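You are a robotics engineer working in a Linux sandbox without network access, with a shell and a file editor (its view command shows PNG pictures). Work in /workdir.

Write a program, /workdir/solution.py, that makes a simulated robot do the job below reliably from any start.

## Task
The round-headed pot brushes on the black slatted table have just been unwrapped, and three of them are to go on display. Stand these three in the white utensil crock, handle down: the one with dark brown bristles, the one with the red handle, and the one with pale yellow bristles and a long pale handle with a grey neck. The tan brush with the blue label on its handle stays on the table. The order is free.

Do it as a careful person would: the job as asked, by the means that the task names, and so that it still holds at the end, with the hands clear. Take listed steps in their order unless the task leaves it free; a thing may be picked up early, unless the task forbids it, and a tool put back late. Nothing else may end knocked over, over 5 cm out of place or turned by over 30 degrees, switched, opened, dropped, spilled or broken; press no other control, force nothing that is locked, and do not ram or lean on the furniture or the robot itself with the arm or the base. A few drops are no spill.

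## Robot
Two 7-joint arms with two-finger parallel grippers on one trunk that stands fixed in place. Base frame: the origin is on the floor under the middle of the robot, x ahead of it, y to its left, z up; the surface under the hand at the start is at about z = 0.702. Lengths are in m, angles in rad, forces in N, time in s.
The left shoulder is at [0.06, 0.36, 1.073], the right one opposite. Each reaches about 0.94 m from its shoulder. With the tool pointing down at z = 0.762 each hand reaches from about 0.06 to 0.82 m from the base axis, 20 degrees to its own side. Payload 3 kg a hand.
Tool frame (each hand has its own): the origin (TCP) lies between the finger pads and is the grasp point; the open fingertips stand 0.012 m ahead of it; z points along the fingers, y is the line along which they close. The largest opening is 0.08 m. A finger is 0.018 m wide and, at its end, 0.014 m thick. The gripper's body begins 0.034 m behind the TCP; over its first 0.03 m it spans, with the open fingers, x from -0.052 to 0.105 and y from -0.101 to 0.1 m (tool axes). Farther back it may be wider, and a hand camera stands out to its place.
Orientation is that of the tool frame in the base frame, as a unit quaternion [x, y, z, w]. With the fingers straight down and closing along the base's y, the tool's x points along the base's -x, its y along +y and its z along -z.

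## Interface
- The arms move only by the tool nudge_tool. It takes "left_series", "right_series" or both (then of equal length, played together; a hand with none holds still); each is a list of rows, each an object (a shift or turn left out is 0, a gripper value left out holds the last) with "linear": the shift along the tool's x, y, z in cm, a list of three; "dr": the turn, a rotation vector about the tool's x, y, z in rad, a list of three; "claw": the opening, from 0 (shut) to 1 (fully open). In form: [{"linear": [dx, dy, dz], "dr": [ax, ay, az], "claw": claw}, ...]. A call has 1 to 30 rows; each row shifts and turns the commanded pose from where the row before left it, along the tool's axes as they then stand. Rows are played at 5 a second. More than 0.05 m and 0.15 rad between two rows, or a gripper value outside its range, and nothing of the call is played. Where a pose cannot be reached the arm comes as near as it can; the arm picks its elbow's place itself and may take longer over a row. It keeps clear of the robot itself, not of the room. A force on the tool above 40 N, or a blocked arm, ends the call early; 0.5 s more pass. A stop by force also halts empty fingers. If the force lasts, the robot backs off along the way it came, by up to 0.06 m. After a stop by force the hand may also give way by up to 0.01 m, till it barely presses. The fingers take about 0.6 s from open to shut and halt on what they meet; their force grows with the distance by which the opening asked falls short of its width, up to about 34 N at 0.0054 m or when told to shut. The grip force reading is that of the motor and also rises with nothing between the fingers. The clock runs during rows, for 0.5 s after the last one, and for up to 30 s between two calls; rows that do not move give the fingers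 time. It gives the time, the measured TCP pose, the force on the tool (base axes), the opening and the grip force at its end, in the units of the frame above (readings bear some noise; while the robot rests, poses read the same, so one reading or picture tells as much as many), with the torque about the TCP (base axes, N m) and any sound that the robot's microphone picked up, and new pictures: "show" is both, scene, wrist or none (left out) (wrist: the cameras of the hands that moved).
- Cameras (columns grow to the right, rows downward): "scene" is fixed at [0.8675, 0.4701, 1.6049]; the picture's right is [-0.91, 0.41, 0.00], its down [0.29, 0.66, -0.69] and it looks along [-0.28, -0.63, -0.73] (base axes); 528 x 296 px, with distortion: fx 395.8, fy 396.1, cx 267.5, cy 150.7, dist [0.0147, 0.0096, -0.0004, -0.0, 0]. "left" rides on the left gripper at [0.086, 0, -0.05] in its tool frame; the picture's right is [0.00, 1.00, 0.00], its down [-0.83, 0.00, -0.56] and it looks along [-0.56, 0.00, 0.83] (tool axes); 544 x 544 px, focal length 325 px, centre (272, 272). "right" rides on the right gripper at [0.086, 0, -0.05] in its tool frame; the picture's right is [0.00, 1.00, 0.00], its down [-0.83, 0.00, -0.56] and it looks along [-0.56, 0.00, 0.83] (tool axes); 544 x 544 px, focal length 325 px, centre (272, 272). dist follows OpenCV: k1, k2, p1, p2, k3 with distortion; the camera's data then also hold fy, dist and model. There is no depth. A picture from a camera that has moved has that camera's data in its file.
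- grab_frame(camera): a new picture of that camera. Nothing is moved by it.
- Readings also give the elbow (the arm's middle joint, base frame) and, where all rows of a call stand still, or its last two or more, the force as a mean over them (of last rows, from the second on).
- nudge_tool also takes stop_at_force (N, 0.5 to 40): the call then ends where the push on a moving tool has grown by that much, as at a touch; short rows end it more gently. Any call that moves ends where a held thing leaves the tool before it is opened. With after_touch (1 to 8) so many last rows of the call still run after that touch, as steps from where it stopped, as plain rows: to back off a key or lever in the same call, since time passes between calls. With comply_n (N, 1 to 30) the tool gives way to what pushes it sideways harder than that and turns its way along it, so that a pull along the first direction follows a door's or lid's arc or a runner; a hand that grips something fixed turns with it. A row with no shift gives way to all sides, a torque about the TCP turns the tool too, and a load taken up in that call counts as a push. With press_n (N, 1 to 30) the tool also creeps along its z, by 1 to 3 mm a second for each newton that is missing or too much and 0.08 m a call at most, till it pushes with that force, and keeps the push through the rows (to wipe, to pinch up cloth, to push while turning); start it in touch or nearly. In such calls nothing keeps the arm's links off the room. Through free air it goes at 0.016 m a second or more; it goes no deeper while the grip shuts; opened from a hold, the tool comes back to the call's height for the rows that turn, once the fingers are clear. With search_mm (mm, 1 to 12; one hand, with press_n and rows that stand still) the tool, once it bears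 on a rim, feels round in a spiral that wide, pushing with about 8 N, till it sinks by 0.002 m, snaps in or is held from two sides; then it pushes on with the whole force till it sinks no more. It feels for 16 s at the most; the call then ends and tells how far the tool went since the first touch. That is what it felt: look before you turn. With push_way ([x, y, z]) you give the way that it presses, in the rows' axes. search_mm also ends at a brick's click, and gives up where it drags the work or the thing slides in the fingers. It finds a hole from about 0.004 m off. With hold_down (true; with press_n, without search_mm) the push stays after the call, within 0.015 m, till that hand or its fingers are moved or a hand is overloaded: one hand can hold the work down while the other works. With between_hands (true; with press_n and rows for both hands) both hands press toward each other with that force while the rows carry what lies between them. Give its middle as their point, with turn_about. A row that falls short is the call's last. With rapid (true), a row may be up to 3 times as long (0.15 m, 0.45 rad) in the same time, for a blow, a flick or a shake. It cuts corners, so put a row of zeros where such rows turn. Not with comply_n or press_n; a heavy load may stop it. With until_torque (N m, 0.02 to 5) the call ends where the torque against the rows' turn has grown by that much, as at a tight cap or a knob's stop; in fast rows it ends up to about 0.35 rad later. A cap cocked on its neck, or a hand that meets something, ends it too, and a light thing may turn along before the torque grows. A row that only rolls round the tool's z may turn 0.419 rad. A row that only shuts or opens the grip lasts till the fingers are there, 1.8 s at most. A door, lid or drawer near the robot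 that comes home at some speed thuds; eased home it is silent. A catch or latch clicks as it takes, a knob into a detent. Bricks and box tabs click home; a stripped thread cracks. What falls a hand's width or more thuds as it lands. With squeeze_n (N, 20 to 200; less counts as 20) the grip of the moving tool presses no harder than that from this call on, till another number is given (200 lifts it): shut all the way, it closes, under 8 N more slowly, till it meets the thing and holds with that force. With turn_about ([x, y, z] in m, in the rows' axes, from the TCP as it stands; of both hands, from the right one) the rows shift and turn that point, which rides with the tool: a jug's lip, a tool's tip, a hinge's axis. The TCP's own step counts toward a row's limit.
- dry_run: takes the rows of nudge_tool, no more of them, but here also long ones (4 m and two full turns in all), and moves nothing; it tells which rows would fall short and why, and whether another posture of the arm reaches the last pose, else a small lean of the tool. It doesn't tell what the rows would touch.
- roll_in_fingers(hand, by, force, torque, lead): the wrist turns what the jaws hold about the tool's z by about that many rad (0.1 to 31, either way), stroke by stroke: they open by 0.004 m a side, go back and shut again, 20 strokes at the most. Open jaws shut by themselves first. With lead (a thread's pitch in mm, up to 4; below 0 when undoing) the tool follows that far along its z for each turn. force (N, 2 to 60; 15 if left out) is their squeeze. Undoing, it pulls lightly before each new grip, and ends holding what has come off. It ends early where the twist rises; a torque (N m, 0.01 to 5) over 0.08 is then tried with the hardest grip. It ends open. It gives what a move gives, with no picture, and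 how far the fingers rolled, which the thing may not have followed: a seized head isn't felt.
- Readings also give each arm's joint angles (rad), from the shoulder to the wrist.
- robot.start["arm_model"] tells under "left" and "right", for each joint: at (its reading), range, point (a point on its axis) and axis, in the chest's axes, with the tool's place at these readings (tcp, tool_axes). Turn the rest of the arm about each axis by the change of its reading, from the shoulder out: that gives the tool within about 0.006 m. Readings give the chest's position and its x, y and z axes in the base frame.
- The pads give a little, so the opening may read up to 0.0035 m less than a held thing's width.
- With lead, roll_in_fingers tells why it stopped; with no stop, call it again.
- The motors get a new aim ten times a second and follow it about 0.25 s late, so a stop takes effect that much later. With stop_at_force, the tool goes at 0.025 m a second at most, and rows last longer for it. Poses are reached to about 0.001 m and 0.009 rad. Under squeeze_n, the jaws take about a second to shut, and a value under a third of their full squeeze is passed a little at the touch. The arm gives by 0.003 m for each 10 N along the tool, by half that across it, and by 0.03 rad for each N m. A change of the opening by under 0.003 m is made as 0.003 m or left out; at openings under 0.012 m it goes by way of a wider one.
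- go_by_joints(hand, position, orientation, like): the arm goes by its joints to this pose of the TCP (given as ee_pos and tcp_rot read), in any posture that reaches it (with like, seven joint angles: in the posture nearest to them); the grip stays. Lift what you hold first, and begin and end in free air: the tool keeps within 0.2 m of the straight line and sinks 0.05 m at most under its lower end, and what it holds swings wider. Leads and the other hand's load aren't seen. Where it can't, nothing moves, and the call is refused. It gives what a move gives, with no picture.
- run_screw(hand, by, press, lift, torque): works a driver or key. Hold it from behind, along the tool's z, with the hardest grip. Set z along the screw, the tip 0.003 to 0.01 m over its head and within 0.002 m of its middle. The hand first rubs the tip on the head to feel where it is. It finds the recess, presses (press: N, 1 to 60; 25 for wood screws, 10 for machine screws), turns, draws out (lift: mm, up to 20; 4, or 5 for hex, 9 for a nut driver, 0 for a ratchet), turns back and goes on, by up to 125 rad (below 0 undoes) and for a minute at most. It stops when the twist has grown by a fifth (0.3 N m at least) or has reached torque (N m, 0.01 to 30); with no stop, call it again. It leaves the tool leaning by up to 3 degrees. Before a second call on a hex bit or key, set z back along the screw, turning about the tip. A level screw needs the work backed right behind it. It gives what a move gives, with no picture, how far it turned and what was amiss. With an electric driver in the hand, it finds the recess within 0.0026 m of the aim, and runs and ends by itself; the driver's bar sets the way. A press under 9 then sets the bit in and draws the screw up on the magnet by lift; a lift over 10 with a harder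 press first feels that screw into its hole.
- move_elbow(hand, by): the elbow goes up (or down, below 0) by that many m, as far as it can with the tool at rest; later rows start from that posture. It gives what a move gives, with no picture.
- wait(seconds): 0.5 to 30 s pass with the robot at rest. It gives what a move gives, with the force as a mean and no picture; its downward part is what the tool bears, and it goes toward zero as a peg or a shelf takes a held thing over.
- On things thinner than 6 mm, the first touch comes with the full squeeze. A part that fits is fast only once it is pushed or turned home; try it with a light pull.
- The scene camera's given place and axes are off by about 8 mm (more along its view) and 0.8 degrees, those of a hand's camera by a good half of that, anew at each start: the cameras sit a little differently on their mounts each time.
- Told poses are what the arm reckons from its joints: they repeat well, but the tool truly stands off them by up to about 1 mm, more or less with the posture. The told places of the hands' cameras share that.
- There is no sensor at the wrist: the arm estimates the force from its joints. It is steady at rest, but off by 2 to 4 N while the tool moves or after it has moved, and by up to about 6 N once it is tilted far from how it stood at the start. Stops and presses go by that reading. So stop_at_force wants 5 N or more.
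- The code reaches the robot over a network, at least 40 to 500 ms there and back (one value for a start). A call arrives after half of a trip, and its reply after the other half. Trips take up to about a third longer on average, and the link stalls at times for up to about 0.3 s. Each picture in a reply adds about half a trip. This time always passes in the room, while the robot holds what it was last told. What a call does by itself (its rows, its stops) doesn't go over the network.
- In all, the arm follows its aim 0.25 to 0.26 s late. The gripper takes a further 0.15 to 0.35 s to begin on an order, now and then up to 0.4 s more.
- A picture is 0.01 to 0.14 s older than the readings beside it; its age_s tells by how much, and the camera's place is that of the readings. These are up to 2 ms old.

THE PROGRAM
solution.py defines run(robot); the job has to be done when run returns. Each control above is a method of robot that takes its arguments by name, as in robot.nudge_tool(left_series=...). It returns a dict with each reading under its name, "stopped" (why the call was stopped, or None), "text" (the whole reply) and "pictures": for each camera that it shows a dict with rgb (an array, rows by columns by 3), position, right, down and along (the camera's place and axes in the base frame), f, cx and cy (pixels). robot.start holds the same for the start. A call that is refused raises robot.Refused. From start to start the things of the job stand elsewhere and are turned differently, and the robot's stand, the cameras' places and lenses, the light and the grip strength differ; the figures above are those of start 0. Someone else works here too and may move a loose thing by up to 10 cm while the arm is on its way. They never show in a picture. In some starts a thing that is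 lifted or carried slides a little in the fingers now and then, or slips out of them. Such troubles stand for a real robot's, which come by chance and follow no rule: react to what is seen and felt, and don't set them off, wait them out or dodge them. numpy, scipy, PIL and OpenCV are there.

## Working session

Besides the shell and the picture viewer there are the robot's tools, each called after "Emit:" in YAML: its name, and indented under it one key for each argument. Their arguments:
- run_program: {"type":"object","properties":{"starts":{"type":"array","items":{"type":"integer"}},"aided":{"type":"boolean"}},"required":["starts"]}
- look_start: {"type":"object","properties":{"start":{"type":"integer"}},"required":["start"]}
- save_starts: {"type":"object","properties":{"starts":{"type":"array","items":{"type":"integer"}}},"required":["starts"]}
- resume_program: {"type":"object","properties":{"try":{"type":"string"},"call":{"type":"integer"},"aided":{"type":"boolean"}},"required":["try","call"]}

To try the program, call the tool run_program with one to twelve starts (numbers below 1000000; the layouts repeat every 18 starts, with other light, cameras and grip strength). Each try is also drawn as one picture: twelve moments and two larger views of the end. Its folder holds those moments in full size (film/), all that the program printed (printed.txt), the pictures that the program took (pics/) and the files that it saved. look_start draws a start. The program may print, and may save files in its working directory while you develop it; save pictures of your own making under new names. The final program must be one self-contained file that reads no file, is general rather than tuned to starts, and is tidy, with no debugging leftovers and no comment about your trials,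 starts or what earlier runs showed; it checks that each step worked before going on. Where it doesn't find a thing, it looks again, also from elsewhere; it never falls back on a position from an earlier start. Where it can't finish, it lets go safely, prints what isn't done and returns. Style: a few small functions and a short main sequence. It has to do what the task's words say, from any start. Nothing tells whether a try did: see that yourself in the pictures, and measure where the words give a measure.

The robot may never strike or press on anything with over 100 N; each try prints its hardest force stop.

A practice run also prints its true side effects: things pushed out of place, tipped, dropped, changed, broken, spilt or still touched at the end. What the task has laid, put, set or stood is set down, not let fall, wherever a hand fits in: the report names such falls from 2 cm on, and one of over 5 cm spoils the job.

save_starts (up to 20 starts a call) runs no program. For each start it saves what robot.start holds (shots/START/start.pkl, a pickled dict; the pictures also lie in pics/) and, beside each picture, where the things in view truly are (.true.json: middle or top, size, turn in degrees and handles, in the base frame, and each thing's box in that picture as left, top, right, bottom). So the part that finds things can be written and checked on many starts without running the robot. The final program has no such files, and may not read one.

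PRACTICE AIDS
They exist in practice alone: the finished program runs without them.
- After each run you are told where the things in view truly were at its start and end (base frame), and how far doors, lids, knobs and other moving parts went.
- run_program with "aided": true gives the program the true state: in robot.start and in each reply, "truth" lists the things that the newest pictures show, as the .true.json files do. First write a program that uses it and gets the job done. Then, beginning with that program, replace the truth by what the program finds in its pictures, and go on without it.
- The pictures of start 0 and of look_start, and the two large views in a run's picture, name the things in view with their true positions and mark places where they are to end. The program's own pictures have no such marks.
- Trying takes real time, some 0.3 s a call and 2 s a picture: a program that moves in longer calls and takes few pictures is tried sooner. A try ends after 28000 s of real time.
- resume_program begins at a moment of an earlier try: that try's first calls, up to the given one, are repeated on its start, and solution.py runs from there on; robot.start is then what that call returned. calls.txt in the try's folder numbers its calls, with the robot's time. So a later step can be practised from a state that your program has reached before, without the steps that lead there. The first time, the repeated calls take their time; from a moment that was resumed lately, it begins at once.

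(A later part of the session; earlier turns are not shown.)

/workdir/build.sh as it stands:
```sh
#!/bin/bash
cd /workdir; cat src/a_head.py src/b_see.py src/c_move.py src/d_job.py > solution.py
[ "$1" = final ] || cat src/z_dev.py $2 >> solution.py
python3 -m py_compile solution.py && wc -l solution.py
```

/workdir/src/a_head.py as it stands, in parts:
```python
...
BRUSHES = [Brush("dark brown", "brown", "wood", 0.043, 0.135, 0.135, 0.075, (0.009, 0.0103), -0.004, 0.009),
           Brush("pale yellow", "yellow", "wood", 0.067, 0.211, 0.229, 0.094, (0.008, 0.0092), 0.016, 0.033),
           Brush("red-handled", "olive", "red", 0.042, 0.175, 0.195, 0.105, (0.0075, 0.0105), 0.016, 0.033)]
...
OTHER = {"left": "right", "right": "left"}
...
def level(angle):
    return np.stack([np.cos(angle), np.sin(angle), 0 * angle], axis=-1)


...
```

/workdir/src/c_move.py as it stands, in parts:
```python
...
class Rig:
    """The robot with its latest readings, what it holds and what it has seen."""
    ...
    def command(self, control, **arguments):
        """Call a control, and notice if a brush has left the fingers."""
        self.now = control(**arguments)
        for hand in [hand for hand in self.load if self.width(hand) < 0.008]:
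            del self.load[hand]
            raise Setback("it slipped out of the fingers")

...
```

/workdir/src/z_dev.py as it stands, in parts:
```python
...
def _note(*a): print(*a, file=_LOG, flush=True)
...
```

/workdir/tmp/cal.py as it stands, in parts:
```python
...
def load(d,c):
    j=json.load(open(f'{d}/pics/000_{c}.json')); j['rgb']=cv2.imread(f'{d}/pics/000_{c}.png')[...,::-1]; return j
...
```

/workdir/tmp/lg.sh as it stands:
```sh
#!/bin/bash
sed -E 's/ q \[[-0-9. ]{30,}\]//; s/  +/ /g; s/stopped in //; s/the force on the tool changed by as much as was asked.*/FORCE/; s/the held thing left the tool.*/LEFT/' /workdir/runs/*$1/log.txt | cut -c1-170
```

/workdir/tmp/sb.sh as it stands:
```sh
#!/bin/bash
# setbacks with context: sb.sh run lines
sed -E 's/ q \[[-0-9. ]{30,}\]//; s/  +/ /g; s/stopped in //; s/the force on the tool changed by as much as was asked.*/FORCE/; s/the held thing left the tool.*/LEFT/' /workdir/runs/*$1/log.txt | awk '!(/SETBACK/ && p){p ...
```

Emit:
run_program:
  starts: [370,372,205,199,5003,17011,23456,40404,77777,123457,250001,987654]
  aided: true

```text
start 370: the program ran to its end; ended at 235 s after 120 calls; force stops 0; side effects: none; picture: runs/014_start370/film.png
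truly, at the start (base frame, m): coir pot brush middle [0.777, 0.071, 0.746], turned 16.0 degrees; utensil crock middle [0.316, -0.114, 0.782], turned 147.0 degrees; nylon pot brush middle [0.748, -0.002, 0.739], turned 4.0 degrees; red-handled pot brush middle [0.756, 0.051, 0.716], turned 21.0 degrees; sauce ladle sleeve middle [0.599, -0.235, 0.709]
truly, at the end (base frame, m): coir pot brush middle [0.326, -0.1, 0.799], turned 52.0 degrees; utensil crock middle [0.316, -0.114, 0.782], turned 147.0 degrees; nylon pot brush middle [0.321, -0.157, 0.842], turned -83.0 degrees; red-handled pot brush middle [0.277, -0.107, 0.827], turned 164.0 degrees
All three brushes stand in the crock.

start 372: the program ran to its end; ended at 274 s after 139 calls; force stops 0; side effects: none; picture: runs/014_start372/film.png
truly, at the start (base frame, m): coir pot brush middle [0.777, 0.071, 0.746], turned 16.0 degrees; utensil crock middle [0.431, -0.039, 0.782], turned 64.0 degrees; nylon pot brush middle [0.748, -0.002, 0.739], turned 4.0 degrees; red-handled pot brush middle [0.756, 0.051, 0.716], turned 21.0 degrees; sauce ladle sleeve middle [0.599, -0.235, 0.709]
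truly, at the end (base frame, m): coir pot brush middle [0.438, -0.026, 0.8], turned 39.0 degrees; utensil crock middle [0.431, -0.039, 0.782], turned 64.0 degrees; nylon pot brush middle [0.457, -0.072, 0.842], turned -48.0 degrees; red-handled pot brush middle [0.393, -0.049, 0.827], turned -163.0 degrees
Setback with the pale yellow brush: it slipped out of the fingers.
All three brushes stand in the crock.

start 205: the program ran to its end; ended at 273 s after 139 calls; force stops 0; side effects: none; picture: runs/014_start205/film.png
truly, at the start (base frame, m): coir pot brush middle [0.777, 0.071, 0.746], turned 16.0 degrees; utensil crock middle [0.367, -0.292, 0.782], turned -174.0 degrees; nylon pot brush middle [0.748, -0.002, 0.739], turned 4.0 degrees; red-handled pot brush middle [0.756, 0.051, 0.716], turned 21.0 degrees; sauce ladle sleeve middle [0.599, -0.235, 0.709]; flat brush sleeve middle [0.678, -0.3, 0.71]
truly, at the end (base frame, m): coir pot brush middle [0.384, -0.287, 0.799], turned 20.0 degrees; utensil crock middle [0.367, -0.292, 0.782], turned -174.0 degrees; nylon pot brush middle [0.345, -0.255, 0.842], turned 120.0 degrees; red-handled pot brush middle [0.367, -0.328, 0.827], turned -80.0 degrees
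Setback with the red-handled brush: it slipped out of the fingers.
All three brushes stand in the crock.

start 199: the program ran to its end; ended at 272 s after 122 calls; force stops 0; side effects: none; picture: runs/014_start199/film.png
truly, at the start (base frame, m): coir pot brush middle [0.827, 0.021, 0.746], turned 16.0 degrees; utensil crock middle [0.38, -0.284, 0.782], turned 86.0 degrees; nylon pot brush middle [0.798, -0.052, 0.739], turned 4.0 degrees; red-handled pot brush middle [0.806, 0.001, 0.716], turned 21.0 degrees
truly, at the end (base frame, m): coir pot brush middle [0.396, -0.28, 0.799], turned 5.0 degrees; utensil crock middle [0.38, -0.284, 0.782], turned 86.0 degrees; nylon pot brush middle [0.373, -0.327, 0.842], turned -98.0 degrees; red-handled pot brush middle [0.352, -0.257, 0.827], turned 131.0 degrees
All three brushes stand in the crock.

start 5003: the program ran to its end; ended at 252 s after 123 calls; force stops 0; side effects: none; picture: runs/014_start5003/film.png
truly, at the start (base frame, m): coir pot brush middle [0.827, -0.029, 0.746], turned 16.0 degrees; utensil crock middle [0.432, -0.133, 0.782], turned -77.0 degrees; nylon pot brush middle [0.798, -0.102, 0.739], turned 4.0 degrees; red-handled pot brush middle [0.806, -0.049, 0.716], turned 21.0 degrees
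truly, at the end (base frame, m): coir pot brush middle [0.432, -0.15, 0.799], turned -72.0 degrees; utensil crock middle [0.432, -0.133, 0.782], turned -77.0 degrees; nylon pot brush middle [0.459, -0.099, 0.842], turned 48.0 degrees; red-handled pot brush middle [0.397, -0.116, 0.827], turned 166.0 degrees
All three brushes stand in the crock.

start 17011: the program ran to its end; ended at 347 s after 171 calls; force stops 0; side effects: none; picture: runs/014_start17011/film.png
truly, at the start (base frame, m): coir pot brush middle [0.827, 0.021, 0.746], turned 16.0 degrees; utensil crock middle [0.38, -0.284, 0.782], turned 86.0 degrees; nylon pot brush middle [0.798, -0.052, 0.739], turned 4.0 degrees; red-handled pot brush middle [0.806, 0.001, 0.716], turned 21.0 degrees
truly, at the end (base frame, m): coir pot brush middle [0.395, -0.28, 0.799], turned -4.0 degrees; utensil crock middle [0.38, -0.284, 0.782], turned 86.0 degrees; nylon pot brush middle [0.371, -0.326, 0.842], turned -101.0 degrees; red-handled pot brush middle [0.351, -0.256, 0.827], turned 132.0 degrees
Setback with the pale yellow brush: it slipped out of the fingers.
Setback with the pale yellow brush: it slipped out of the fingers.
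All three brushes stand in the crock.

start 23456: the program ran to its end; ended at 291 s after 120 calls; force stops 0; side effects: none; picture: runs/014_start23456/film.png
truly, at the start (base frame, m): coir pot brush middle [0.679, 0.127, 0.746], turned 106.0 degrees; utensil crock middle [0.693, -0.19, 0.782], turned -43.0 degrees; nylon pot brush middle [0.752, 0.098, 0.739], turned 94.0 degrees; red-handled pot brush middle [0.699, 0.106, 0.716], turned 111.0 degrees; sisal pot brush middle [0.766, 0.108, 0.719], turned 99.0 degrees
truly, at the end (base frame, m): coir pot brush middle [0.696, -0.175, 0.799], turned 88.0 degrees; utensil crock middle [0.693, -0.19, 0.782], turned -43.0 degrees; nylon pot brush middle [0.724, -0.221, 0.843], turned -39.0 degrees; red-handled pot brush middle [0.659, -0.209, 0.827], turned -149.0 degrees
All three brushes stand in the crock.

start 40404: the program ran to its end; ended at 287 s after 140 calls; force stops 0; side effects: none; picture: runs/014_start40404/film.png
truly, at the start (base frame, m): coir pot brush middle [0.777, 0.071, 0.746], turned 16.0 degrees; utensil crock middle [0.431, -0.039, 0.782], turned 64.0 degrees; nylon pot brush middle [0.748, -0.002, 0.739], turned 4.0 degrees; red-handled pot brush middle [0.756, 0.051, 0.716], turned 21.0 degrees; sauce ladle sleeve middle [0.599, -0.235, 0.709]; flat brush sleeve middle [0.678, -0.3, 0.71]; laundry brush middle [0.775, -0.239, 0.738], turned 5.0 degrees; laundry brush sleeve middle [0.772, -0.239, 0.718]
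truly, at the end (base frame, m): coir pot brush middle [0.433, -0.021, 0.799], turned 76.0 degrees; utensil crock middle [0.431, -0.039, 0.782], turned 64.0 degrees; nylon pot brush middle [0.456, -0.073, 0.842], turned -51.0 degrees; red-handled pot brush middle [0.394, -0.053, 0.827], turned -161.0 degrees
Setback with the pale yellow brush: it slipped out of the fingers.
All three brushes stand in the crock.

start 77777: the program ran to its end; ended at 269 s after 120 calls; force stops 0; side effects: none; picture: runs/014_start77777/film.png
truly, at the start (base frame, m): coir pot brush middle [0.827, -0.029, 0.746], turned 16.0 degrees; utensil crock middle [0.432, -0.133, 0.782], turned -77.0 degrees; nylon pot brush middle [0.798, -0.102, 0.739], turned 4.0 degrees; red-handled pot brush middle [0.806, -0.049, 0.716], turned 21.0 degrees; sauce ladle sleeve middle [0.649, -0.335, 0.709]
truly, at the end (base frame, m): coir pot brush middle [0.432, -0.151, 0.799], turned -79.0 degrees; utensil crock middle [0.432, -0.133, 0.782], turned -77.0 degrees; nylon pot brush middle [0.459, -0.1, 0.842], turned 49.0 degrees; red-handled pot brush middle [0.394, -0.122, 0.827], turned -179.0 degrees
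All three brushes stand in the crock.

start 123457: the program ran to its end; ended at 235 s after 120 calls; force stops 0; side effects: none; picture: runs/014_start123457/film.png
truly, at the start (base frame, m): coir pot brush middle [0.777, 0.021, 0.746], turned 16.0 degrees; utensil crock middle [0.436, 0.013, 0.782], turned 60.0 degrees; nylon pot brush middle [0.748, -0.052, 0.739], turned 4.0 degrees; red-handled pot brush middle [0.756, 0.001, 0.716], turned 21.0 degrees; sauce ladle sleeve middle [0.599, -0.285, 0.709]
truly, at the end (base frame, m): coir pot brush middle [0.441, 0.029, 0.799], turned 78.0 degrees; utensil crock middle [0.436, 0.013, 0.782], turned 60.0 degrees; nylon pot brush middle [0.452, -0.027, 0.842], turned -70.0 degrees; red-handled pot brush middle [0.398, 0.008, 0.826], turned -171.0 degrees
All three brushes stand in the crock.

start 250001: the program ran to its end; ended at 239 s after 121 calls; force stops 0; side effects: none; picture: runs/014_start250001/film.png
truly, at the start (base frame, m): coir pot brush middle [0.827, -0.029, 0.746], turned 16.0 degrees; utensil crock middle [0.432, -0.133, 0.782], turned -77.0 degrees; nylon pot brush middle [0.798, -0.102, 0.739], turned 4.0 degrees; red-handled pot brush middle [0.806, -0.049, 0.716], turned 21.0 degrees
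truly, at the end (base frame, m): coir pot brush middle [0.433, -0.116, 0.799], turned 84.0 degrees; utensil crock middle [0.432, -0.133, 0.782], turned -77.0 degrees; nylon pot brush middle [0.4, -0.161, 0.842], turned -139.0 degrees; red-handled pot brush middle [0.469, -0.138, 0.827], turned -9.0 degrees
All three brushes stand in the crock.

start 987654: the program ran to its end; ended at 273 s after 141 calls; force stops 0; side effects: none; picture: runs/014_start987654/film.png
truly, at the start (base frame, m): coir pot brush middle [0.777, 0.071, 0.746], turned 16.0 degrees; utensil crock middle [0.431, -0.039, 0.782], turned 64.0 degrees; nylon pot brush middle [0.748, -0.002, 0.739], turned 4.0 degrees; red-handled pot brush middle [0.756, 0.051, 0.716], turned 21.0 degrees; laundry brush middle [0.775, -0.239, 0.738], turned 5.0 degrees
truly, at the end (base frame, m): coir pot brush middle [0.436, -0.023, 0.799], turned 76.0 degrees; utensil crock middle [0.431, -0.039, 0.782], turned 64.0 degrees; nylon pot brush middle [0.46, -0.071, 0.842], turned -36.0 degrees; red-handled pot brush middle [0.395, -0.052, 0.827], turned -164.0 degrees
Setback with the red-handled brush: it slipped out of the fingers.
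All three brushes stand in the crock.
```

```bash
cd /workdir && for s in 372 205 17011 40404 987654; do echo "--- $s"; tmp/sb.sh 014_start$s 4; done; for d in runs/014*; do echo $d $(grep -c REFUSED $d/log.txt) $(grep -c "STOP" $d/log.txt) $(grep -c SOUND $d/log.txt); done; ls runs/014_start23456; cat runs/014_start23456/printed.txt
```

```text
--- 372
 plan left [ 0.748 -0.001 0.739] z [ 0.236 0.014 -0.972] x [-0.97 -0.057 -0.236] {'left': 0.0}
54 nudge l t97 [ 0.749 -0.001 0.741] w 0.036 F [0.0, 0.0, 1.3] 
55 nudge l t99 [ 0.749 -0.001 0.74 ] w 0.0152 F [0.5, -0.1, 1.3] 
56 nudge l t100 [ 0.736 -0.002 0.789] w 0.0 F [1.1, -1.3, 0.3] STOP row 4 (left hand): LEFT
!! SETBACK in pick_up it slipped out of the fingers
--- 205
 plan left [0.728 0.036 0.721] z [ 0.021 0.008 -1. ] x [-0.928 -0.372 -0.022] {'left': 0.15}
92 nudge l t172 [0.727 0.036 0.721] w 0.036 F [0.4, 1.3, -1.7] 
93 nudge l t174 [0.727 0.036 0.722] w 0.018 F [0.2, 1.3, -1.7] 
94 nudge l t175 [0.727 0.036 0.776] w 0.0 F [0.0, 0.6, -1.3] STOP row 5 (left hand): LEFT
!! SETBACK in pick_up it slipped out of the fingers
--- 17011
 plan left [ 0.787 -0.051 0.736] z [ 0.377 -0.063 -0.924] x [-0.925 -0.07 -0.373] {'left': 1.38}
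56 nudge l t109 [ 0.786 -0.051 0.739] w 0.0357 F [-1.1, 0.1, 1.2] STOP row 2 (left hand): FORCE
57 nudge l t111 [ 0.785 -0.05 0.739] w 0.0159 F [-0.8, -0.4, 3.6] 
58 nudge l t112 [ 0.767 -0.047 0.784] w 0.0 F [0.3, -0.8, -1.0] STOP row 4 (left hand): LEFT
!! SETBACK in pick_up it slipped out of the fingers
--
 plan left [ 0.793 -0.046 0.737] z [ 0.375 -0.139 -0.917] x [-0.926 -0.108 -0.362] {'left': 1.72}
77 nudge l t150 [ 0.794 -0.046 0.737] w 0.0357 F [-1.8, 0.7, 3.5] 
78 nudge l t152 [ 0.793 -0.046 0.738] w 0.0151 F [1.5, -0.8, 3.0] 
79 nudge l t153 [ 0.771 -0.038 0.789] w 0.0 F [-0.6, -0.8, 0.1] STOP row 5 (left hand): LEFT
!! SETBACK in pick_up it slipped out of the fingers
--- 40404
 plan right [ 0.746 -0.003 0.74 ] z [ 0.237 0.014 -0.971] x [-0.97 -0.056 -0.237] {'right': 0.0}
55 nudge r t108 [ 0.746 -0.003 0.74 ] w 0.0356 F [-2.5, -1.5, 3.1] 
56 nudge r t110 [ 0.746 -0.003 0.74 ] w 0.0156 F [-2.5, -1.7, 2.9] 
57 nudge r t112 [ 0.728 -0.003 0.818] w 0.0 F [0.2, -2.2, -0.7] STOP row 6 (right hand): LEFT
!! SETBACK in pick_up it slipped out of the fingers
--- 987654
 plan left [0.728 0.041 0.717] z [ 0.054 0.023 -0.998] x [-0.921 -0.385 -0.059] {'left': 0.0}
94 nudge l t172 [0.728 0.041 0.717] w 0.036 F [0.0, 0.3, 2.5] 
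95 nudge l t174 [0.728 0.041 0.717] w 0.018 F [-0.1, 0.4, 1.8] 
96 nudge l t175 [0.725 0.039 0.77 ] w 0.0 F [-0.1, 0.3, 0.7] STOP row 5 (left hand): LEFT
!! SETBACK in pick_up it slipped out of the fingers
runs/014_start123457 0 3 0
runs/014_start17011 0 6 0
runs/014_start199 0 3 0
runs/014_start205 0 4 0
runs/014_start23456 0 3 0
runs/014_start250001 1 3 0
runs/014_start370 0 3 0
runs/014_start372 0 4 0
runs/014_start40404 0 5 0
runs/014_start5003 0 3 0
runs/014_start77777 0 3 0
runs/014_start987654 2 3 0
calls.txt
film
film.png
log.pkl
log.txt
pics
printed.txt
solution.py
All three brushes stand in the crock.
```

View /workdir/runs/014_start17011/film.png

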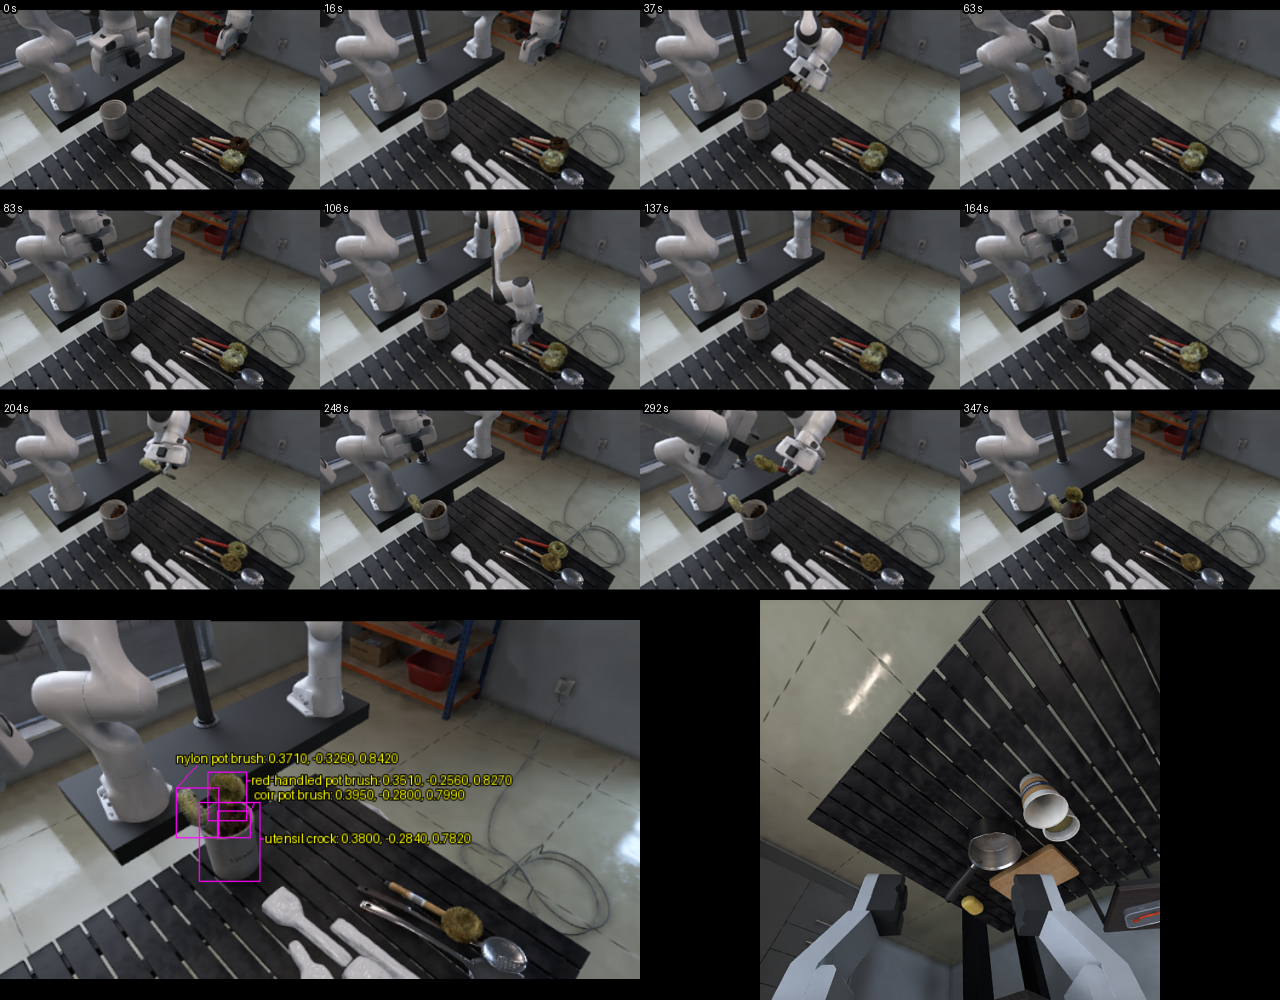

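```bash
cd /workdir && for d in runs/00[4-9]* runs/01*; do [ -f $d/log.txt ] && tmp/lg.sh ${d#runs/} | awk -v d=${d#runs/} '/^==/{st=$2} /SETBACK.*slipped/{if(!p)print d, st, last} {p=/SETBACK/; if(!p)last=$0}'; done | cut -c1-130; grep -h SETBACK runs/009*/log.txt runs/01*/log.txt | sort | uniq -c
```

```text
005_start181 survey 157 nudge l t312 [ 0.367 -0.227 1.088] w 0.0 F [0.1, -1.8, 0.7] STOP row 5 (left hand): LEFT
007_start202 pick_up 52 nudge r t95 [ 0.754 -0.054 0.922] w 0.0 F [0.4, -1.8, -0.5] STOP row 4 (right hand): LEFT
007_start203 survey 33 go_by r t63 [0.489 0.292 1.061] w 0.0 F [-1.0, -1.2, -0.5] dlike 0.89 STOP stopped (right hand): LEFT
007_start203 pick_up 173 nudge l t330 [0.619 0.543 0.799] w 0.0 F [-0.4, 0.0, -0.2] STOP row 6 (left hand): LEFT
009_start199 pick_up 18 nudge l t36 [0.766 0.009 0.804] w 0.0 F [0.2, 0.5, -1.7] STOP row 6 (left hand): LEFT
009_start205 pick_up 18 nudge l t29 [0.737 0.058 0.797] w 0.0 F [0.2, 0.7, -0.6] STOP row 5 (left hand): LEFT
009_start205 pick_up 71 nudge l t117 [0.664 0.062 0.797] w 0.0 F [0.4, 0.0, -1.2] STOP row 6 (left hand): LEFT
009_start205 pick_up 200 nudge l t360 [0.67 0.076 0.776] w 0.0 F [0.2, 1.1, -1.1] STOP row 5 (left hand): LEFT
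009_start212 pick_up 57 nudge r t115 [ 0.775 -0.054 0.819] w 0.0 F [2.0, 0.5, 0.6] STOP row 6 (right hand): LEFT
009_start231 pick_up 18 nudge l t27 [0.731 0.157 0.816] w 0.0 F [-0.2, 0.4, -1.4] STOP row 6 (left hand): LEFT
014_start17011 pick_up 58 nudge l t112 [ 0.767 -0.047 0.784] w 0.0 F [0.3, -0.8, -1.0] STOP row 4 (left hand): LEFT
014_start17011 pick_up 79 nudge l t153 [ 0.771 -0.038 0.789] w 0.0 F [-0.6, -0.8, 0.1] STOP row 5 (left hand): LEFT
014_start205 pick_up 94 nudge l t175 [0.727 0.036 0.776] w 0.0 F [0.0, 0.6, -1.3] STOP row 5 (left hand): LEFT
014_start372 pick_up 56 nudge l t100 [ 0.736 -0.002 0.789] w 0.0 F [1.1, -1.3, 0.3] STOP row 4 (left hand): LEFT
014_start40404 pick_up 57 nudge r t112 [ 0.728 -0.003 0.818] w 0.0 F [0.2, -2.2, -0.7] STOP row 6 (right hand): LEFT
014_start987654 pick_up 96 nudge l t175 [0.725 0.039 0.77 ] w 0.0 F [-0.1, 0.3, 0.7] STOP row 5 (left hand): LEFT
      1 !! SETBACK in hand_over the hand was held up
      1 !! SETBACK in lower_into_crock the hand was held up
      8 !! SETBACK in lower_into_crock the handle did not reach the bottom
     12 !! SETBACK in pick_up it slipped out of the fingers
     15 !! SETBACK in pick_up it was not found on the table
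     14 !! SETBACK in pick_up the hand was held up
```

```bash
cd /workdir && cat > tmp/inject.py <<'EOF'

# practice only: imitate mishaps to exercise the recovery code
_R = np.random.default_rng()
_PLAN = {"drop": (int(_R.integers(4)), BRUSHES[int(_R.integers(3))]), "belief": (int(_R.integers(2)), BRUSHES[int(_R.integers(3))])}
print("INJECT", {k: (v[0], v[1].name) for k, v in _PLAN.items()})
def _drop(rig, hand, kind):
    if hand in rig.load and _PLAN.get("drop") == (kind, rig.load[hand][0]):
        del _PLAN["drop"]; _note("** DROP", kind)
        rig.robot.nudge_tool(**{hand + "_series": [{"claw": 0.7}] * 5})
        rig.command(rig.robot.nudge_tool, **{hand + "_series": [{"claw": 0.0}] * 5})
_po, _pe, _ca, _fb, _tr = plan_offer, plan_entry, check_aim, find_brush, Rig.grip
def plan_offer(rig, giver, peeks):
    _drop(rig, giver, 0); return _po(rig, giver, peeks)
def _grip(self, hand, opening):
    if opening == 0.08 and OTHER[hand] in self.load: _drop(self, OTHER[hand], 1)
    return _tr(self, hand, opening)
Rig.grip = _grip
def plan_entry(rig, hand):
    _drop(rig, hand, 2)
    if _PLAN.get("belief") == (0, rig.load[hand][0]):
        del _PLAN["belief"]; _note("** CROCK BELIEF"); rig.crock = rig.crock + _R.uniform(0.03, 0.1) * level(np.float64(_R.uniform(0, 6.28)))
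    return _pe(rig, hand)
def check_aim(rig, hand, swing):
    _drop(rig, hand, 3); return _ca(rig, hand, swing)
def find_brush(rig, brush):
    view = _fb(rig, brush)
    if _PLAN.get("belief") == (1, brush):
        del _PLAN["belief"]; _note("** BRUSH BELIEF"); p, a = rig.lying[brush]
        rig.lying[brush] = p + _R.uniform(0.02, 0.1) * level(np.float64(_R.uniform(0, 6.28))), a
    return view
EOF
./build.sh dev tmp/inject.py
```

```text
866 solution.py
```

Emit:
run_program:
  starts: [540,541,542,543,544,545,547,549,550,553,554,555]
  aided: true

```text
start 540: the program ran to its end; ended at 393 s after 195 calls; force stops 1, the hardest at 92 N; side effects: none; picture: runs/015_start540/film.png
truly, at the start (base frame, m): coir pot brush middle [0.827, -0.029, 0.746], turned 16.0 degrees; utensil crock middle [0.476, -0.051, 0.782], turned -22.0 degrees; nylon pot brush middle [0.798, -0.102, 0.739], turned 4.0 degrees; red-handled pot brush middle [0.806, -0.049, 0.716], turned 21.0 degrees; sauce ladle sleeve middle [0.649, -0.335, 0.709]
truly, at the end (base frame, m): coir pot brush middle [0.469, -0.035, 0.8], turned -9.0 degrees; utensil crock middle [0.47, -0.033, 0.782], turned -21.0 degrees; nylon pot brush middle [0.506, -0.054, 0.842], turned -29.0 degrees; red-handled pot brush middle [0.469, 0.006, 0.827], turned 88.0 degrees
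INJECT {'drop': (2, 'dark brown'), 'belief': (1, 'red-handled')}
Setback with the dark brown brush: it slipped out of the fingers.
Setback with the dark brown brush: the hand was held up.
Setback with the dark brown brush: the hand was held up.
All three brushes stand in the crock.

start 541: the program ran to its end; ended at 530 s after 232 calls; force stops 0; side effects: none; picture: runs/015_start541/film.png
truly, at the start (base frame, m): coir pot brush middle [0.827, 0.021, 0.746], turned 16.0 degrees; utensil crock middle [0.38, -0.284, 0.782], turned 86.0 degrees; nylon pot brush middle [0.798, -0.052, 0.739], turned 4.0 degrees; red-handled pot brush middle [0.806, 0.001, 0.716], turned 21.0 degrees; sauce ladle sleeve middle [0.649, -0.285, 0.709]
truly, at the end (base frame, m): coir pot brush middle [0.396, -0.28, 0.799], turned 7.0 degrees; utensil crock middle [0.38, -0.284, 0.782], turned 86.0 degrees; nylon pot brush middle [0.372, -0.326, 0.842], turned -99.0 degrees; red-handled pot brush middle [0.351, -0.256, 0.827], turned 134.0 degrees
INJECT {'drop': (0, 'red-handled'), 'belief': (1, 'pale yellow')}
Setback with the pale yellow brush: it is no longer where it was.
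Setback with the red-handled brush: it slipped out of the fingers.
Setback with the red-handled brush: the hand was held up.
Setback with the red-handled brush: the hand was held up.
Setback with the red-handled brush: the hand was held up.
Setback with the red-handled brush: the hand was held up.
All three brushes stand in the crock.

start 542: the program ran to its end; ended at 249 s after 123 calls; force stops 0; side effects: brush red was dropped, not set down; picture: runs/015_start542/film.png
truly, at the start (base frame, m): coir pot brush middle [0.679, 0.127, 0.746], turned 106.0 degrees; utensil crock middle [0.693, -0.19, 0.782], turned -43.0 degrees; nylon pot brush middle [0.752, 0.098, 0.739], turned 94.0 degrees; red-handled pot brush middle [0.699, 0.106, 0.716], turned 111.0 degrees
truly, at the end (base frame, m): coir pot brush middle [0.693, -0.207, 0.799], turned -113.0 degrees; utensil crock middle [0.693, -0.19, 0.782], turned -43.0 degrees; nylon pot brush middle [0.701, -0.148, 0.842], turned 78.0 degrees; red-handled pot brush middle [0.688, -0.177, 0.818], turned 163.0 degrees
INJECT {'drop': (3, 'red-handled'), 'belief': (0, 'dark brown')}
Setback with the red-handled brush: it slipped out of the fingers.
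All three brushes stand in the crock.

start 543: the program ran to its end; ended at 305 s after 169 calls; force stops 0; side effects: none; picture: runs/015_start543/film.png
truly, at the start (base frame, m): coir pot brush middle [0.827, 0.021, 0.746], turned 16.0 degrees; utensil crock middle [0.421, -0.153, 0.782], turned 70.0 degrees; nylon pot brush middle [0.798, -0.052, 0.739], turned 4.0 degrees; red-handled pot brush middle [0.806, 0.001, 0.716], turned 21.0 degrees; sauce ladle sleeve middle [0.649, -0.285, 0.709]
truly, at the end (base frame, m): coir pot brush middle [0.424, -0.17, 0.799], turned -85.0 degrees; utensil crock middle [0.421, -0.153, 0.782], turned 70.0 degrees; nylon pot brush middle [0.448, -0.12, 0.842], turned 48.0 degrees; red-handled pot brush middle [0.384, -0.143, 0.827], turned 160.0 degrees
INJECT {'drop': (2, 'dark brown'), 'belief': (1, 'dark brown')}
Setback with the dark brown brush: it is no longer where it was.
Setback with the dark brown brush: it slipped out of the fingers.
All three brushes stand in the crock.

start 544: the program ran to its end; ended at 303 s after 158 calls; force stops 0; side effects: none; picture: runs/015_start544/film.png
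truly, at the start (base frame, m): coir pot brush middle [0.827, 0.021, 0.746], turned 16.0 degrees; utensil crock middle [0.541, -0.09, 0.782], turned -141.0 degrees; nylon pot brush middle [0.798, -0.052, 0.739], turned 4.0 degrees; red-handled pot brush middle [0.806, 0.001, 0.716], turned 21.0 degrees; sauce ladle sleeve middle [0.649, -0.285, 0.709]
truly, at the end (base frame, m): coir pot brush middle [0.538, -0.074, 0.799], turned 103.0 degrees; utensil crock middle [0.541, -0.09, 0.782], turned -141.0 degrees; nylon pot brush middle [0.521, -0.129, 0.843], turned -113.0 degrees; red-handled pot brush middle [0.579, -0.099, 0.826], turned -4.0 degrees
INJECT {'drop': (0, 'red-handled'), 'belief': (1, 'pale yellow')}
Setback with the pale yellow brush: it is no longer where it was.
Setback with the red-handled brush: it slipped out of the fingers.
All three brushes stand in the crock.

start 545: the program ran to its end; ended at 318 s after 164 calls; force stops 0; side effects: none; picture: runs/015_start545/film.png
truly, at the start (base frame, m): coir pot brush middle [0.641, 0.6, 0.746], turned 61.0 degrees; utensil crock middle [0.532, 0.028, 0.782], turned 66.0 degrees; nylon pot brush middle [0.672, 0.528, 0.739], turned 49.0 degrees; red-handled pot brush middle [0.64, 0.57, 0.716], turned 66.0 degrees
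truly, at the end (base frame, m): coir pot brush middle [0.527, 0.044, 0.799], turned 98.0 degrees; utensil crock middle [0.532, 0.028, 0.782], turned 66.0 degrees; nylon pot brush middle [0.514, -0.012, 0.842], turned -111.0 degrees; red-handled pot brush middle [0.569, 0.021, 0.826], turned -10.0 degrees
INJECT {'drop': (3, 'pale yellow'), 'belief': (0, 'pale yellow')}
Setback with the pale yellow brush: it slipped out of the fingers.
All three brushes stand in the crock.

start 547: the program ran to its end; ended at 352 s after 160 calls; force stops 0; side effects: cup was pushed out of place; picture: runs/015_start547/film.png
truly, at the start (base frame, m): coir pot brush middle [0.777, 0.071, 0.746], turned 16.0 degrees; utensil crock middle [0.367, -0.292, 0.782], turned -174.0 degrees; nylon pot brush middle [0.748, -0.002, 0.739], turned 4.0 degrees; red-handled pot brush middle [0.756, 0.051, 0.716], turned 21.0 degrees; sauce ladle sleeve middle [0.599, -0.235, 0.709]; laundry brush middle [0.775, -0.239, 0.738], turned 5.0 degrees; flat brush sleeve middle [0.678, -0.3, 0.71]; laundry brush sleeve middle [0.772, -0.239, 0.718]; laundry brush middle [0.777, -0.238, 0.714], turned 2.0 degrees; ladle sleeve middle [0.799, -0.173, 0.711]; skimmer middle [0.792, -0.029, 0.713], turned 15.0 degrees
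truly, at the end (base frame, m): coir pot brush middle [0.367, -0.276, 0.799], turned 70.0 degrees; utensil crock middle [0.367, -0.292, 0.782], turned -174.0 degrees; nylon pot brush middle [0.397, -0.324, 0.842], turned -45.0 degrees; red-handled pot brush middle [0.34, -0.32, 0.827], turned -136.0 degrees
INJECT {'drop': (2, 'dark brown'), 'belief': (0, 'red-handled')}
Setback with the dark brown brush: it slipped out of the fingers.
All three brushes stand in the crock.

start 549: the program ran to its end; ended at 387 s after 163 calls; force stops 0; side effects: none; picture: runs/015_start549/film.png
truly, at the start (base frame, m): coir pot brush middle [0.827, 0.021, 0.746], turned 16.0 degrees; utensil crock middle [0.378, -0.221, 0.782], turned 141.0 degrees; nylon pot brush middle [0.798, -0.052, 0.739], turned 4.0 degrees; red-handled pot brush middle [0.806, 0.001, 0.716], turned 21.0 degrees; sauce ladle sleeve middle [0.649, -0.285, 0.709]
truly, at the end (base frame, m): coir pot brush middle [0.395, -0.215, 0.799], turned 32.0 degrees; utensil crock middle [0.378, -0.221, 0.782], turned 141.0 degrees; nylon pot brush middle [0.337, -0.211, 0.842], turned 172.0 degrees; red-handled pot brush middle [0.359, -0.253, 0.827], turned -106.0 degrees
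INJECT {'drop': (0, 'red-handled'), 'belief': (1, 'red-handled')}
Setback with the red-handled brush: it is no longer where it was.
Setback with the red-handled brush: it slipped out of the fingers.
All three brushes stand in the crock.

start 550: the program ran to its end; ended at 1636 s after 819 calls; force stops 0; side effects: brush yellow on the floor; picture: runs/015_start550/film.png
truly, at the start (base frame, m): coir pot brush middle [0.777, 0.071, 0.746], turned 16.0 degrees; utensil crock middle [0.316, -0.114, 0.782], turned 147.0 degrees; nylon pot brush middle [0.748, -0.002, 0.739], turned 4.0 degrees; red-handled pot brush middle [0.756, 0.051, 0.716], turned 21.0 degrees; laundry brush middle [0.775, -0.239, 0.738], turned 5.0 degrees; sauce ladle sleeve middle [0.599, -0.235, 0.709]; laundry brush sleeve middle [0.772, -0.239, 0.718]; flat brush sleeve middle [0.678, -0.3, 0.71]
truly, at the end (base frame, m): coir pot brush middle [0.324, -0.101, 0.799], turned 48.0 degrees; utensil crock middle [0.316, -0.114, 0.782], turned 147.0 degrees; nylon pot brush middle [0.717, 0.423, 0.014], turned 4.0 degrees; red-handled pot brush middle [0.33, -0.15, 0.827], turned -66.0 degrees
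INJECT {'drop': (2, 'pale yellow'), 'belief': (1, 'dark brown')}
Setback with the dark brown brush: it is no longer where it was.
Setback with the pale yellow brush: it slipped out of the fingers.
Setback with the pale yellow brush: it was not found on the table.
Setback with the pale yellow brush: it was not found on the table.
Setback with the pale yellow brush: it was not found on the table.
Setback with the pale yellow brush: it was not found on the table.
Setback with the pale yellow brush: it was not found on the table.
Setback with the pale yellow brush: it was not found on the table.
Setback with the pale yellow brush: it was not found on the table.
Setback with the pale yellow brush: it was not found on the table.
Setback with the pale yellow brush: it was not found on the table.
Setback with the pale yellow brush: it was not found on the table.
Setback with the pale yellow brush: it was not found on the table.
Setback with the pale yellow brush: it was not found on the table.
Setback with the pale yellow brush: it was not found on the table.
Setback with the pale yellow brush: it was not found on the table.
Setback with the pale yellow brush: it was not found on the table.
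Setback with the pale yellow brush: it was not found on the table.
Setback with the pale yellow brush: it was not found on the table.
Setback with the pale yellow brush: it was not found on the table.
Setback with the pale yellow brush: it was not found on the table.
Setback with the pale yellow brush: it was not found on the table.
Setback with the pale yellow brush: it was not found on the table.
Setback with the pale yellow brush: it was not found on the table.
Setback with the pale yellow brush: it was not found on the table.
Not done: no pale yellow brush stands in the crock.

start 553: the program ran to its end; ended at 301 s after 161 calls; force stops 0; side effects: none; picture: runs/015_start553/film.png
truly, at the start (base frame, m): coir pot brush middle [0.777, 0.021, 0.746], turned 16.0 degrees; utensil crock middle [0.436, 0.013, 0.782], turned 60.0 degrees; nylon pot brush middle [0.748, -0.052, 0.739], turned 4.0 degrees; red-handled pot brush middle [0.756, 0.001, 0.716], turned 21.0 degrees; sauce ladle sleeve middle [0.599, -0.285, 0.709]; flat brush sleeve middle [0.678, -0.35, 0.71]; laundry brush middle [0.775, -0.289, 0.738], turned 5.0 degrees; laundry brush sleeve middle [0.772, -0.289, 0.718]
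truly, at the end (base frame, m): coir pot brush middle [0.44, -0.003, 0.799], turned -76.0 degrees; utensil crock middle [0.436, 0.013, 0.782], turned 60.0 degrees; nylon pot brush middle [0.457, 0.051, 0.842], turned 60.0 degrees; red-handled pot brush middle [0.397, 0.024, 0.827], turned 166.0 degrees
INJECT {'drop': (2, 'dark brown'), 'belief': (0, 'pale yellow')}
Setback with the dark brown brush: it slipped out of the fingers.
All three brushes stand in the crock.

start 554: the program ran to its end; ended at 298 s after 158 calls; force stops 0; side effects: none; picture: runs/015_start554/film.png
truly, at the start (base frame, m): coir pot brush middle [0.827, 0.021, 0.746], turned 16.0 degrees; utensil crock middle [0.342, -0.223, 0.782], turned 87.0 degrees; nylon pot brush middle [0.798, -0.052, 0.739], turned 4.0 degrees; red-handled pot brush middle [0.806, 0.001, 0.716], turned 21.0 degrees; sauce ladle sleeve middle [0.649, -0.285, 0.709]; flat brush sleeve middle [0.728, -0.35, 0.71]; laundry brush middle [0.825, -0.289, 0.738], turned 5.0 degrees; flat brush middle [0.731, -0.351, 0.715], turned -11.0 degrees
truly, at the end (base frame, m): coir pot brush middle [0.343, -0.24, 0.799], turned -68.0 degrees; utensil crock middle [0.342, -0.223, 0.782], turned 87.0 degrees; nylon pot brush middle [0.376, -0.198, 0.842], turned 17.0 degrees; red-handled pot brush middle [0.31, -0.2, 0.827], turned 147.0 degrees
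INJECT {'drop': (2, 'red-handled'), 'belief': (1, 'dark brown')}
Setback with the red-handled brush: it slipped out of the fingers.
All three brushes stand in the crock.

start 555: the program ran to its end; ended at 344 s after 158 calls; force stops 0; side effects: none; picture: runs/015_start555/film.png
truly, at the start (base frame, m): coir pot brush middle [0.777, 0.171, 0.746], turned 16.0 degrees; utensil crock middle [0.295, -0.169, 0.782], turned 126.0 degrees; nylon pot brush middle [0.748, 0.098, 0.739], turned 4.0 degrees; red-handled pot brush middle [0.756, 0.151, 0.716], turned 21.0 degrees
truly, at the end (base frame, m): coir pot brush middle [0.299, -0.184, 0.799], turned -73.0 degrees; utensil crock middle [0.295, -0.169, 0.782], turned 126.0 degrees; nylon pot brush middle [0.317, -0.132, 0.843], turned 60.0 degrees; red-handled pot brush middle [0.26, -0.15, 0.827], turned 153.0 degrees
INJECT {'drop': (1, 'dark brown'), 'belief': (0, 'red-handled')}
Setback with the dark brown brush: it slipped out of the fingers.
All three brushes stand in the crock.
```

```bash
cd /workdir && tmp/lg.sh 015_start540 | sed -n '/DROP/,$p' | head -100; grep -i "force\|stop" runs/015_start540/calls.txt | head
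```

```text
** DROP 2
33 nudge l t62 [ 0.508 -0.186 1.018] w 0.0559 F [-0.8, 0.3, 1.7] 
34 nudge l t64 [ 0.508 -0.186 1.018] w 0.0 F [-0.8, 0.5, 2.0] 
!! SETBACK in lower_into_crock it slipped out of the fingers
== clear_hands
35 nudge l t66 [ 0.508 -0.186 1.018] w 0.0453 F [-0.9, 0.4, 2.1] 
36 nudge l t68 [ 0.544 -0.126 1.089] w 0.0453 F [0.2, -0.1, 0.8] 
37 go_by l t71 [0.329 0.63 1.153] w 0.0453 F [0.0, 0.0, 1.3] dlike 0.01 
== survey
 plan left [ 0.431 -0.052 1.12 ] z [ 0. 0. -1.] x [-1. 0. 0.] {'left': -0.1, 'right': -0.1}
38 go_by l t74 [ 0.431 -0.052 1.119] w 0.0453 F [0.7, -0.2, 1.7] dlike 0.13 
39 pic 9 left
 crock q 0.51 [ 0.474 -0.052 0.862] ERR [-2. -1.]
== pick_up dark brown
 plan right [ 0.712 -0.072 1.12 ] z [ 0. 0. -1.] x [-0.924 -0.383 0. ] {'left': -0.05, 'right': -0.09}
40 go_by l t79 [0.329 0.63 1.153] w 0.0453 F [1.8, -0.2, 2.5] dlike 0.02 
41 go_by r t83 [ 0.712 -0.073 1.121] w 0.0444 F [0.0, 0.6, -0.4] dlike 0.02 
42 pic 10 right
 spot dark brown q 0.53 [ 0.622 -0.122 0.732] [-0.976 -0.144 0.164] [ 0.166 -0. 0.986] ERR [-103 -25 23]
43 pic 11 scene
 spot dark brown q 0.73 [ 0.594 -0.118 0.736] [0.857 0.496 0.142] [-0.178 0.026 0.984] ERR [-4 16 14]
 plan left [ 0.428 -0.155 1.12 ] z [ 0. 0. -1.] x [-1. 0. 0.] {'left': -0.1, 'right': -0.1}
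44 go_by r t88 [ 0.331 -0.63 1.154] w 0.0444 F [-0.4, -0.3, 0.4] dlike 0.02 
45 go_by l t92 [ 0.428 -0.155 1.12 ] w 0.0453 F [1.1, -0.4, 1.3] dlike 0.04 
46 pic 12 left
 spot dark brown q 0.92 [ 0.604 -0.13 0.724] [0.842 0.539 0.031] [-0.079 0.065 0.995] ERR [-4 0 4]
 plan right [ 0.541 -0.171 0.723] z [-0.068 0.163 -0.984] x [-0.842 -0.539 -0.031] {'left': 3.02, 'right': 2.98}
47 go_by l t97 [0.33 0.629 1.153] w 0.0453 F [1.2, 0.5, 0.9] dlike 0.02 
48 nudge r t99 [ 0.331 -0.63 1.153] w 0.0365 F [-0.4, -0.6, -0.6] 
 plan right [ 0.508 -0.184 0.96 ] z [ 0. 0. -1.] x [-0.924 -0.383 0. ] {'right': -0.49}
49 go_by r t101 [ 0.541 -0.234 0.96 ] w 0.0365 F [0.2, -0.8, 0.2] dlike 0.09 
50 pic 13 right
51 go_by r t103 [ 0.476 -0.134 0.96 ] w 0.0365 F [0.1, -1.0, -1.1] dlike 0.22 
52 pic 14 right
 fit dark brown q [0.91 1. 0.96 0.95] [ 0.604 -0.129 0.718] [ 0.848 0.53 -0.005] [-0.014 0.033 0.999] ERR [-2 2 0]
 plan right [ 0.505 -0.191 0.72 ] z [ 0.068 0.144 -0.987] x [-0.847 -0.515 -0.133] {'right': 3.15}
53 go_by r t106 [ 0.492 -0.22 0.917] w 0.0365 F [-0.5, 1.2, 0.7] dlike 0.10 
54 nudge r t107 [ 0.501 -0.197 0.769] w 0.0365 F [-0.1, -0.4, 0.2] 
55 pic 15 right
 fit dark brown q [0.75 0.89 0.95 0.96 0.82] [ 0.605 -0.128 0.716] [ 0.847 0.531 -0.03 ] [0.018 0.028 0.999] ERR [-1 2 0]
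 plan right [ 0.522 -0.181 0.721] z [-0.058 0.168 -0.984] x [-0.853 -0.52 -0.039] {'right': 3.25}
56 nudge r t111 [ 0.516 -0.186 0.735] w 0.0365 F [0.1, -0.3, -0.1] STOP row 2 (right hand): FORCE
!! SETBACK in pick_up the hand was held up
== clear_hands
57 nudge r t112 [ 0.518 -0.203 0.833] w 0.0365 F [0.5, 0.5, -0.2] 
58 nudge r t113 [ 0.518 -0.202 0.92 ] w 0.0365 F [-0.7, 0.0, -0.7] 
59 go_by r t116 [ 0.33 -0.63 1.153] w 0.0365 F [-0.6, 0.6, -0.8] dlike 0.01 
== survey
 plan left [ 0.431 -0.052 1.12 ] z [ 0. 0. -1.] x [-1. 0. 0.] {'left': -0.1, 'right': -0.1}
60 go_by l t119 [ 0.43 -0.052 1.12 ] w 0.0453 F [-0.4, 0.9, 1.6] dlike 0.11 
61 pic 16 left
 crock q 0.48 [ 0.475 -0.045 0.862] ERR [-2. -1.]
== pick_up dark brown
 plan left [ 0.438 -0.168 1.12 ] z [ 0. 0. -1.] x [-1. 0. 0.] {'left': -0.1, 'right': -0.1}
62 go_by l t122 [ 0.438 -0.168 1.12 ] w 0.0453 F [-0.7, 0.1, 0.2] dlike 0.04 
63 pic 17 left
 spot dark brown q 0.91 [ 0.604 -0.13 0.722] [0.839 0.544 0.031] [-0.069 0.05 0.996] ERR [-3 0 3]
 plan left [ 0.546 -0.168 0.722] z [ 0.037 0.128 -0.991] x [-0.838 -0.536 -0.1 ] {'left': 2.57, 'right': 2.66}
64 nudge l t125 [ 0.438 -0.168 1.12 ] w 0.0363 F [-0.4, -0.3, 0.6] 
 plan left [ 0.508 -0.184 0.96 ] z [ 0. 0. -1.] x [-0.924 -0.383 0. ] {'left': -0.44}
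65 go_by l t127 [ 0.541 -0.235 0.96 ] w 0.0363 F [0.4, -0.7, 1.6] dlike 0.02 
66 pic 18 left
67 go_by l t130 [ 0.475 -0.134 0.96 ] w 0.0363 F [-1.2, -0.5, 1.4] dlike 0.02 
68 pic 19 left
 fit dark brown q [0.89 0.99 0.95 0.94] [ 0.606 -0.13 0.72 ] [0.849 0.529 0.002] [-0.032 0.047 0.998] ERR [-2 0 2]
 plan left [ 0.543 -0.17 0.722] z [-0.044 0.075 -0.996] x [-0.849 -0.529 -0.002] {'left': 2.65}
69 go_by l t132 [ 0.551 -0.184 0.917] w 0.0363 F [0.0, -0.2, 1.6] dlike 0.01 
70 nudge l t134 [ 0.548 -0.18 0.812] w 0.0363 F [1.1, 0.1, 0.7] STOP row 4 (left hand): the force on the tool passed its limit at 92 N (the readings 
!! SETBACK in pick_up the hand was held up
== clear_hands
71 nudge l t135 [ 0.553 -0.189 0.913] w 0.0363 F [-0.3, -0.1, 1.1] 
72 go_by l t139 [0.329 0.63 1.153] w 0.0363 F [0.5, 0.6, 0.9] dlike 0.01 
== survey
 plan left [ 0.432 -0.045 1.12 ] z [ 0. 0. -1.] x [-1. 0. 0.] {'left': -0.1, 'right': -0.1}
73 go_by l t142 [ 0.431 -0.045 1.12 ] w 0.0363 F [0.0, 0.4, 2.7] dlike 0.13 
74 pic 20 left
 crock q 0.49 [ 0.473 -0.042 0.862] ERR [-2. -1.]
== pick_up dark brown
 plan left [ 0.44 -0.17 1.12] z [ 0. 0. -1.] x [-1. 0. 0.] {'left': -0.1, 'right': -0.1}
75 go_by l t145 [ 0.44 -0.171 1.12 ] w 0.0363 F [-0.9, 0.4, 1.6] dlike 0.03 
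76 pic 21 left
 spot dark brown q 0.88 [ 0.603 -0.131 0.726] [0.834 0.548 0.062] [-0.092 0.028 0.995] ERR [-4 -1 5]
 plan left [ 0.546 -0.169 0.723] z [ 0.004 0.107 -0.994] x [-0.834 -0.548 -0.062] {'left': 2.13, 'right': 2.23}
77 nudge l t148 [ 0.44 -0.17 1.12] w 0.0363 F [-1.2, 0.3, 1.6] 
 plan left [ 0.471 -0.201 0.96 ] z [ 0.138 0.057 -0.989] x [-0.914 -0.378 -0.149] {'left': -0.44}
78 go_by l t149 [ 0.504 -0.251 0.961] w 0.0363 F [-0.3, 0.2, 1.1] dlike 0.01 
79 pic 22 left
80 go_by l t152 [ 0.438 -0.151 0.96 ] w 0.0363 F [0.2, 0.3, 1.9] dlike 0.01 
81 pic 23 left
 fit dark brown q [0.92 1. 0.96 0.96] [ 0.607 -0.13 0.72 ] [ 0.851 0.524 -0.002] [-0.008 0.017 1. ] ERR [-1 -1 2]
 plan left [ 0.553 -0.163 0.722] z [-0.047 0.073 -0.996] x [-0.851 -0.524 0.002] {'left': 2.26}
82 go_by l t154 [ 0.562 -0.178 0.917] w 0.0363 F [-0.1, -0.7, 0.8] dlike 0.00 
83 nudge l t156 [ 0.555 -0.168 0.772] w 0.0363 F [0.6, -1.2, 1.9] 
84 pic 24 left
 fit dark brown q [0.59 0.84 0.93 0.97 0.72] [ 0.607 -0.129 0.719] [ 0.849 0.529 -0.015] [-0.03 0.075 0.997] ERR [0 0 2]
 plan left [ 0.554 -0.162 0.722] z [-0.058 0.066 -0.996] x [-0.849 -0.529 0.015] {'left': 2.2}
85 nudge l t160 [ 0.553 -0.163 0.727] w 0.0363 F [-0.8, 0.5, 3.4] STOP row 2 (left hand): FORCE
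86 nudge l t162 [ 0.553 -0.163 0.727] w 0.0178 F [-0.4, 0.3, 3.3] 
87 nudge l t163 [ 0.559 -0.168 0.8 ] w 0.0178 F [-0.6, -1.1, 0.2] 
88 nudge l t165 [ 0.565 -0.176 0.932] w 0.0178 F [0.1, 0.5, 1.9] 
```

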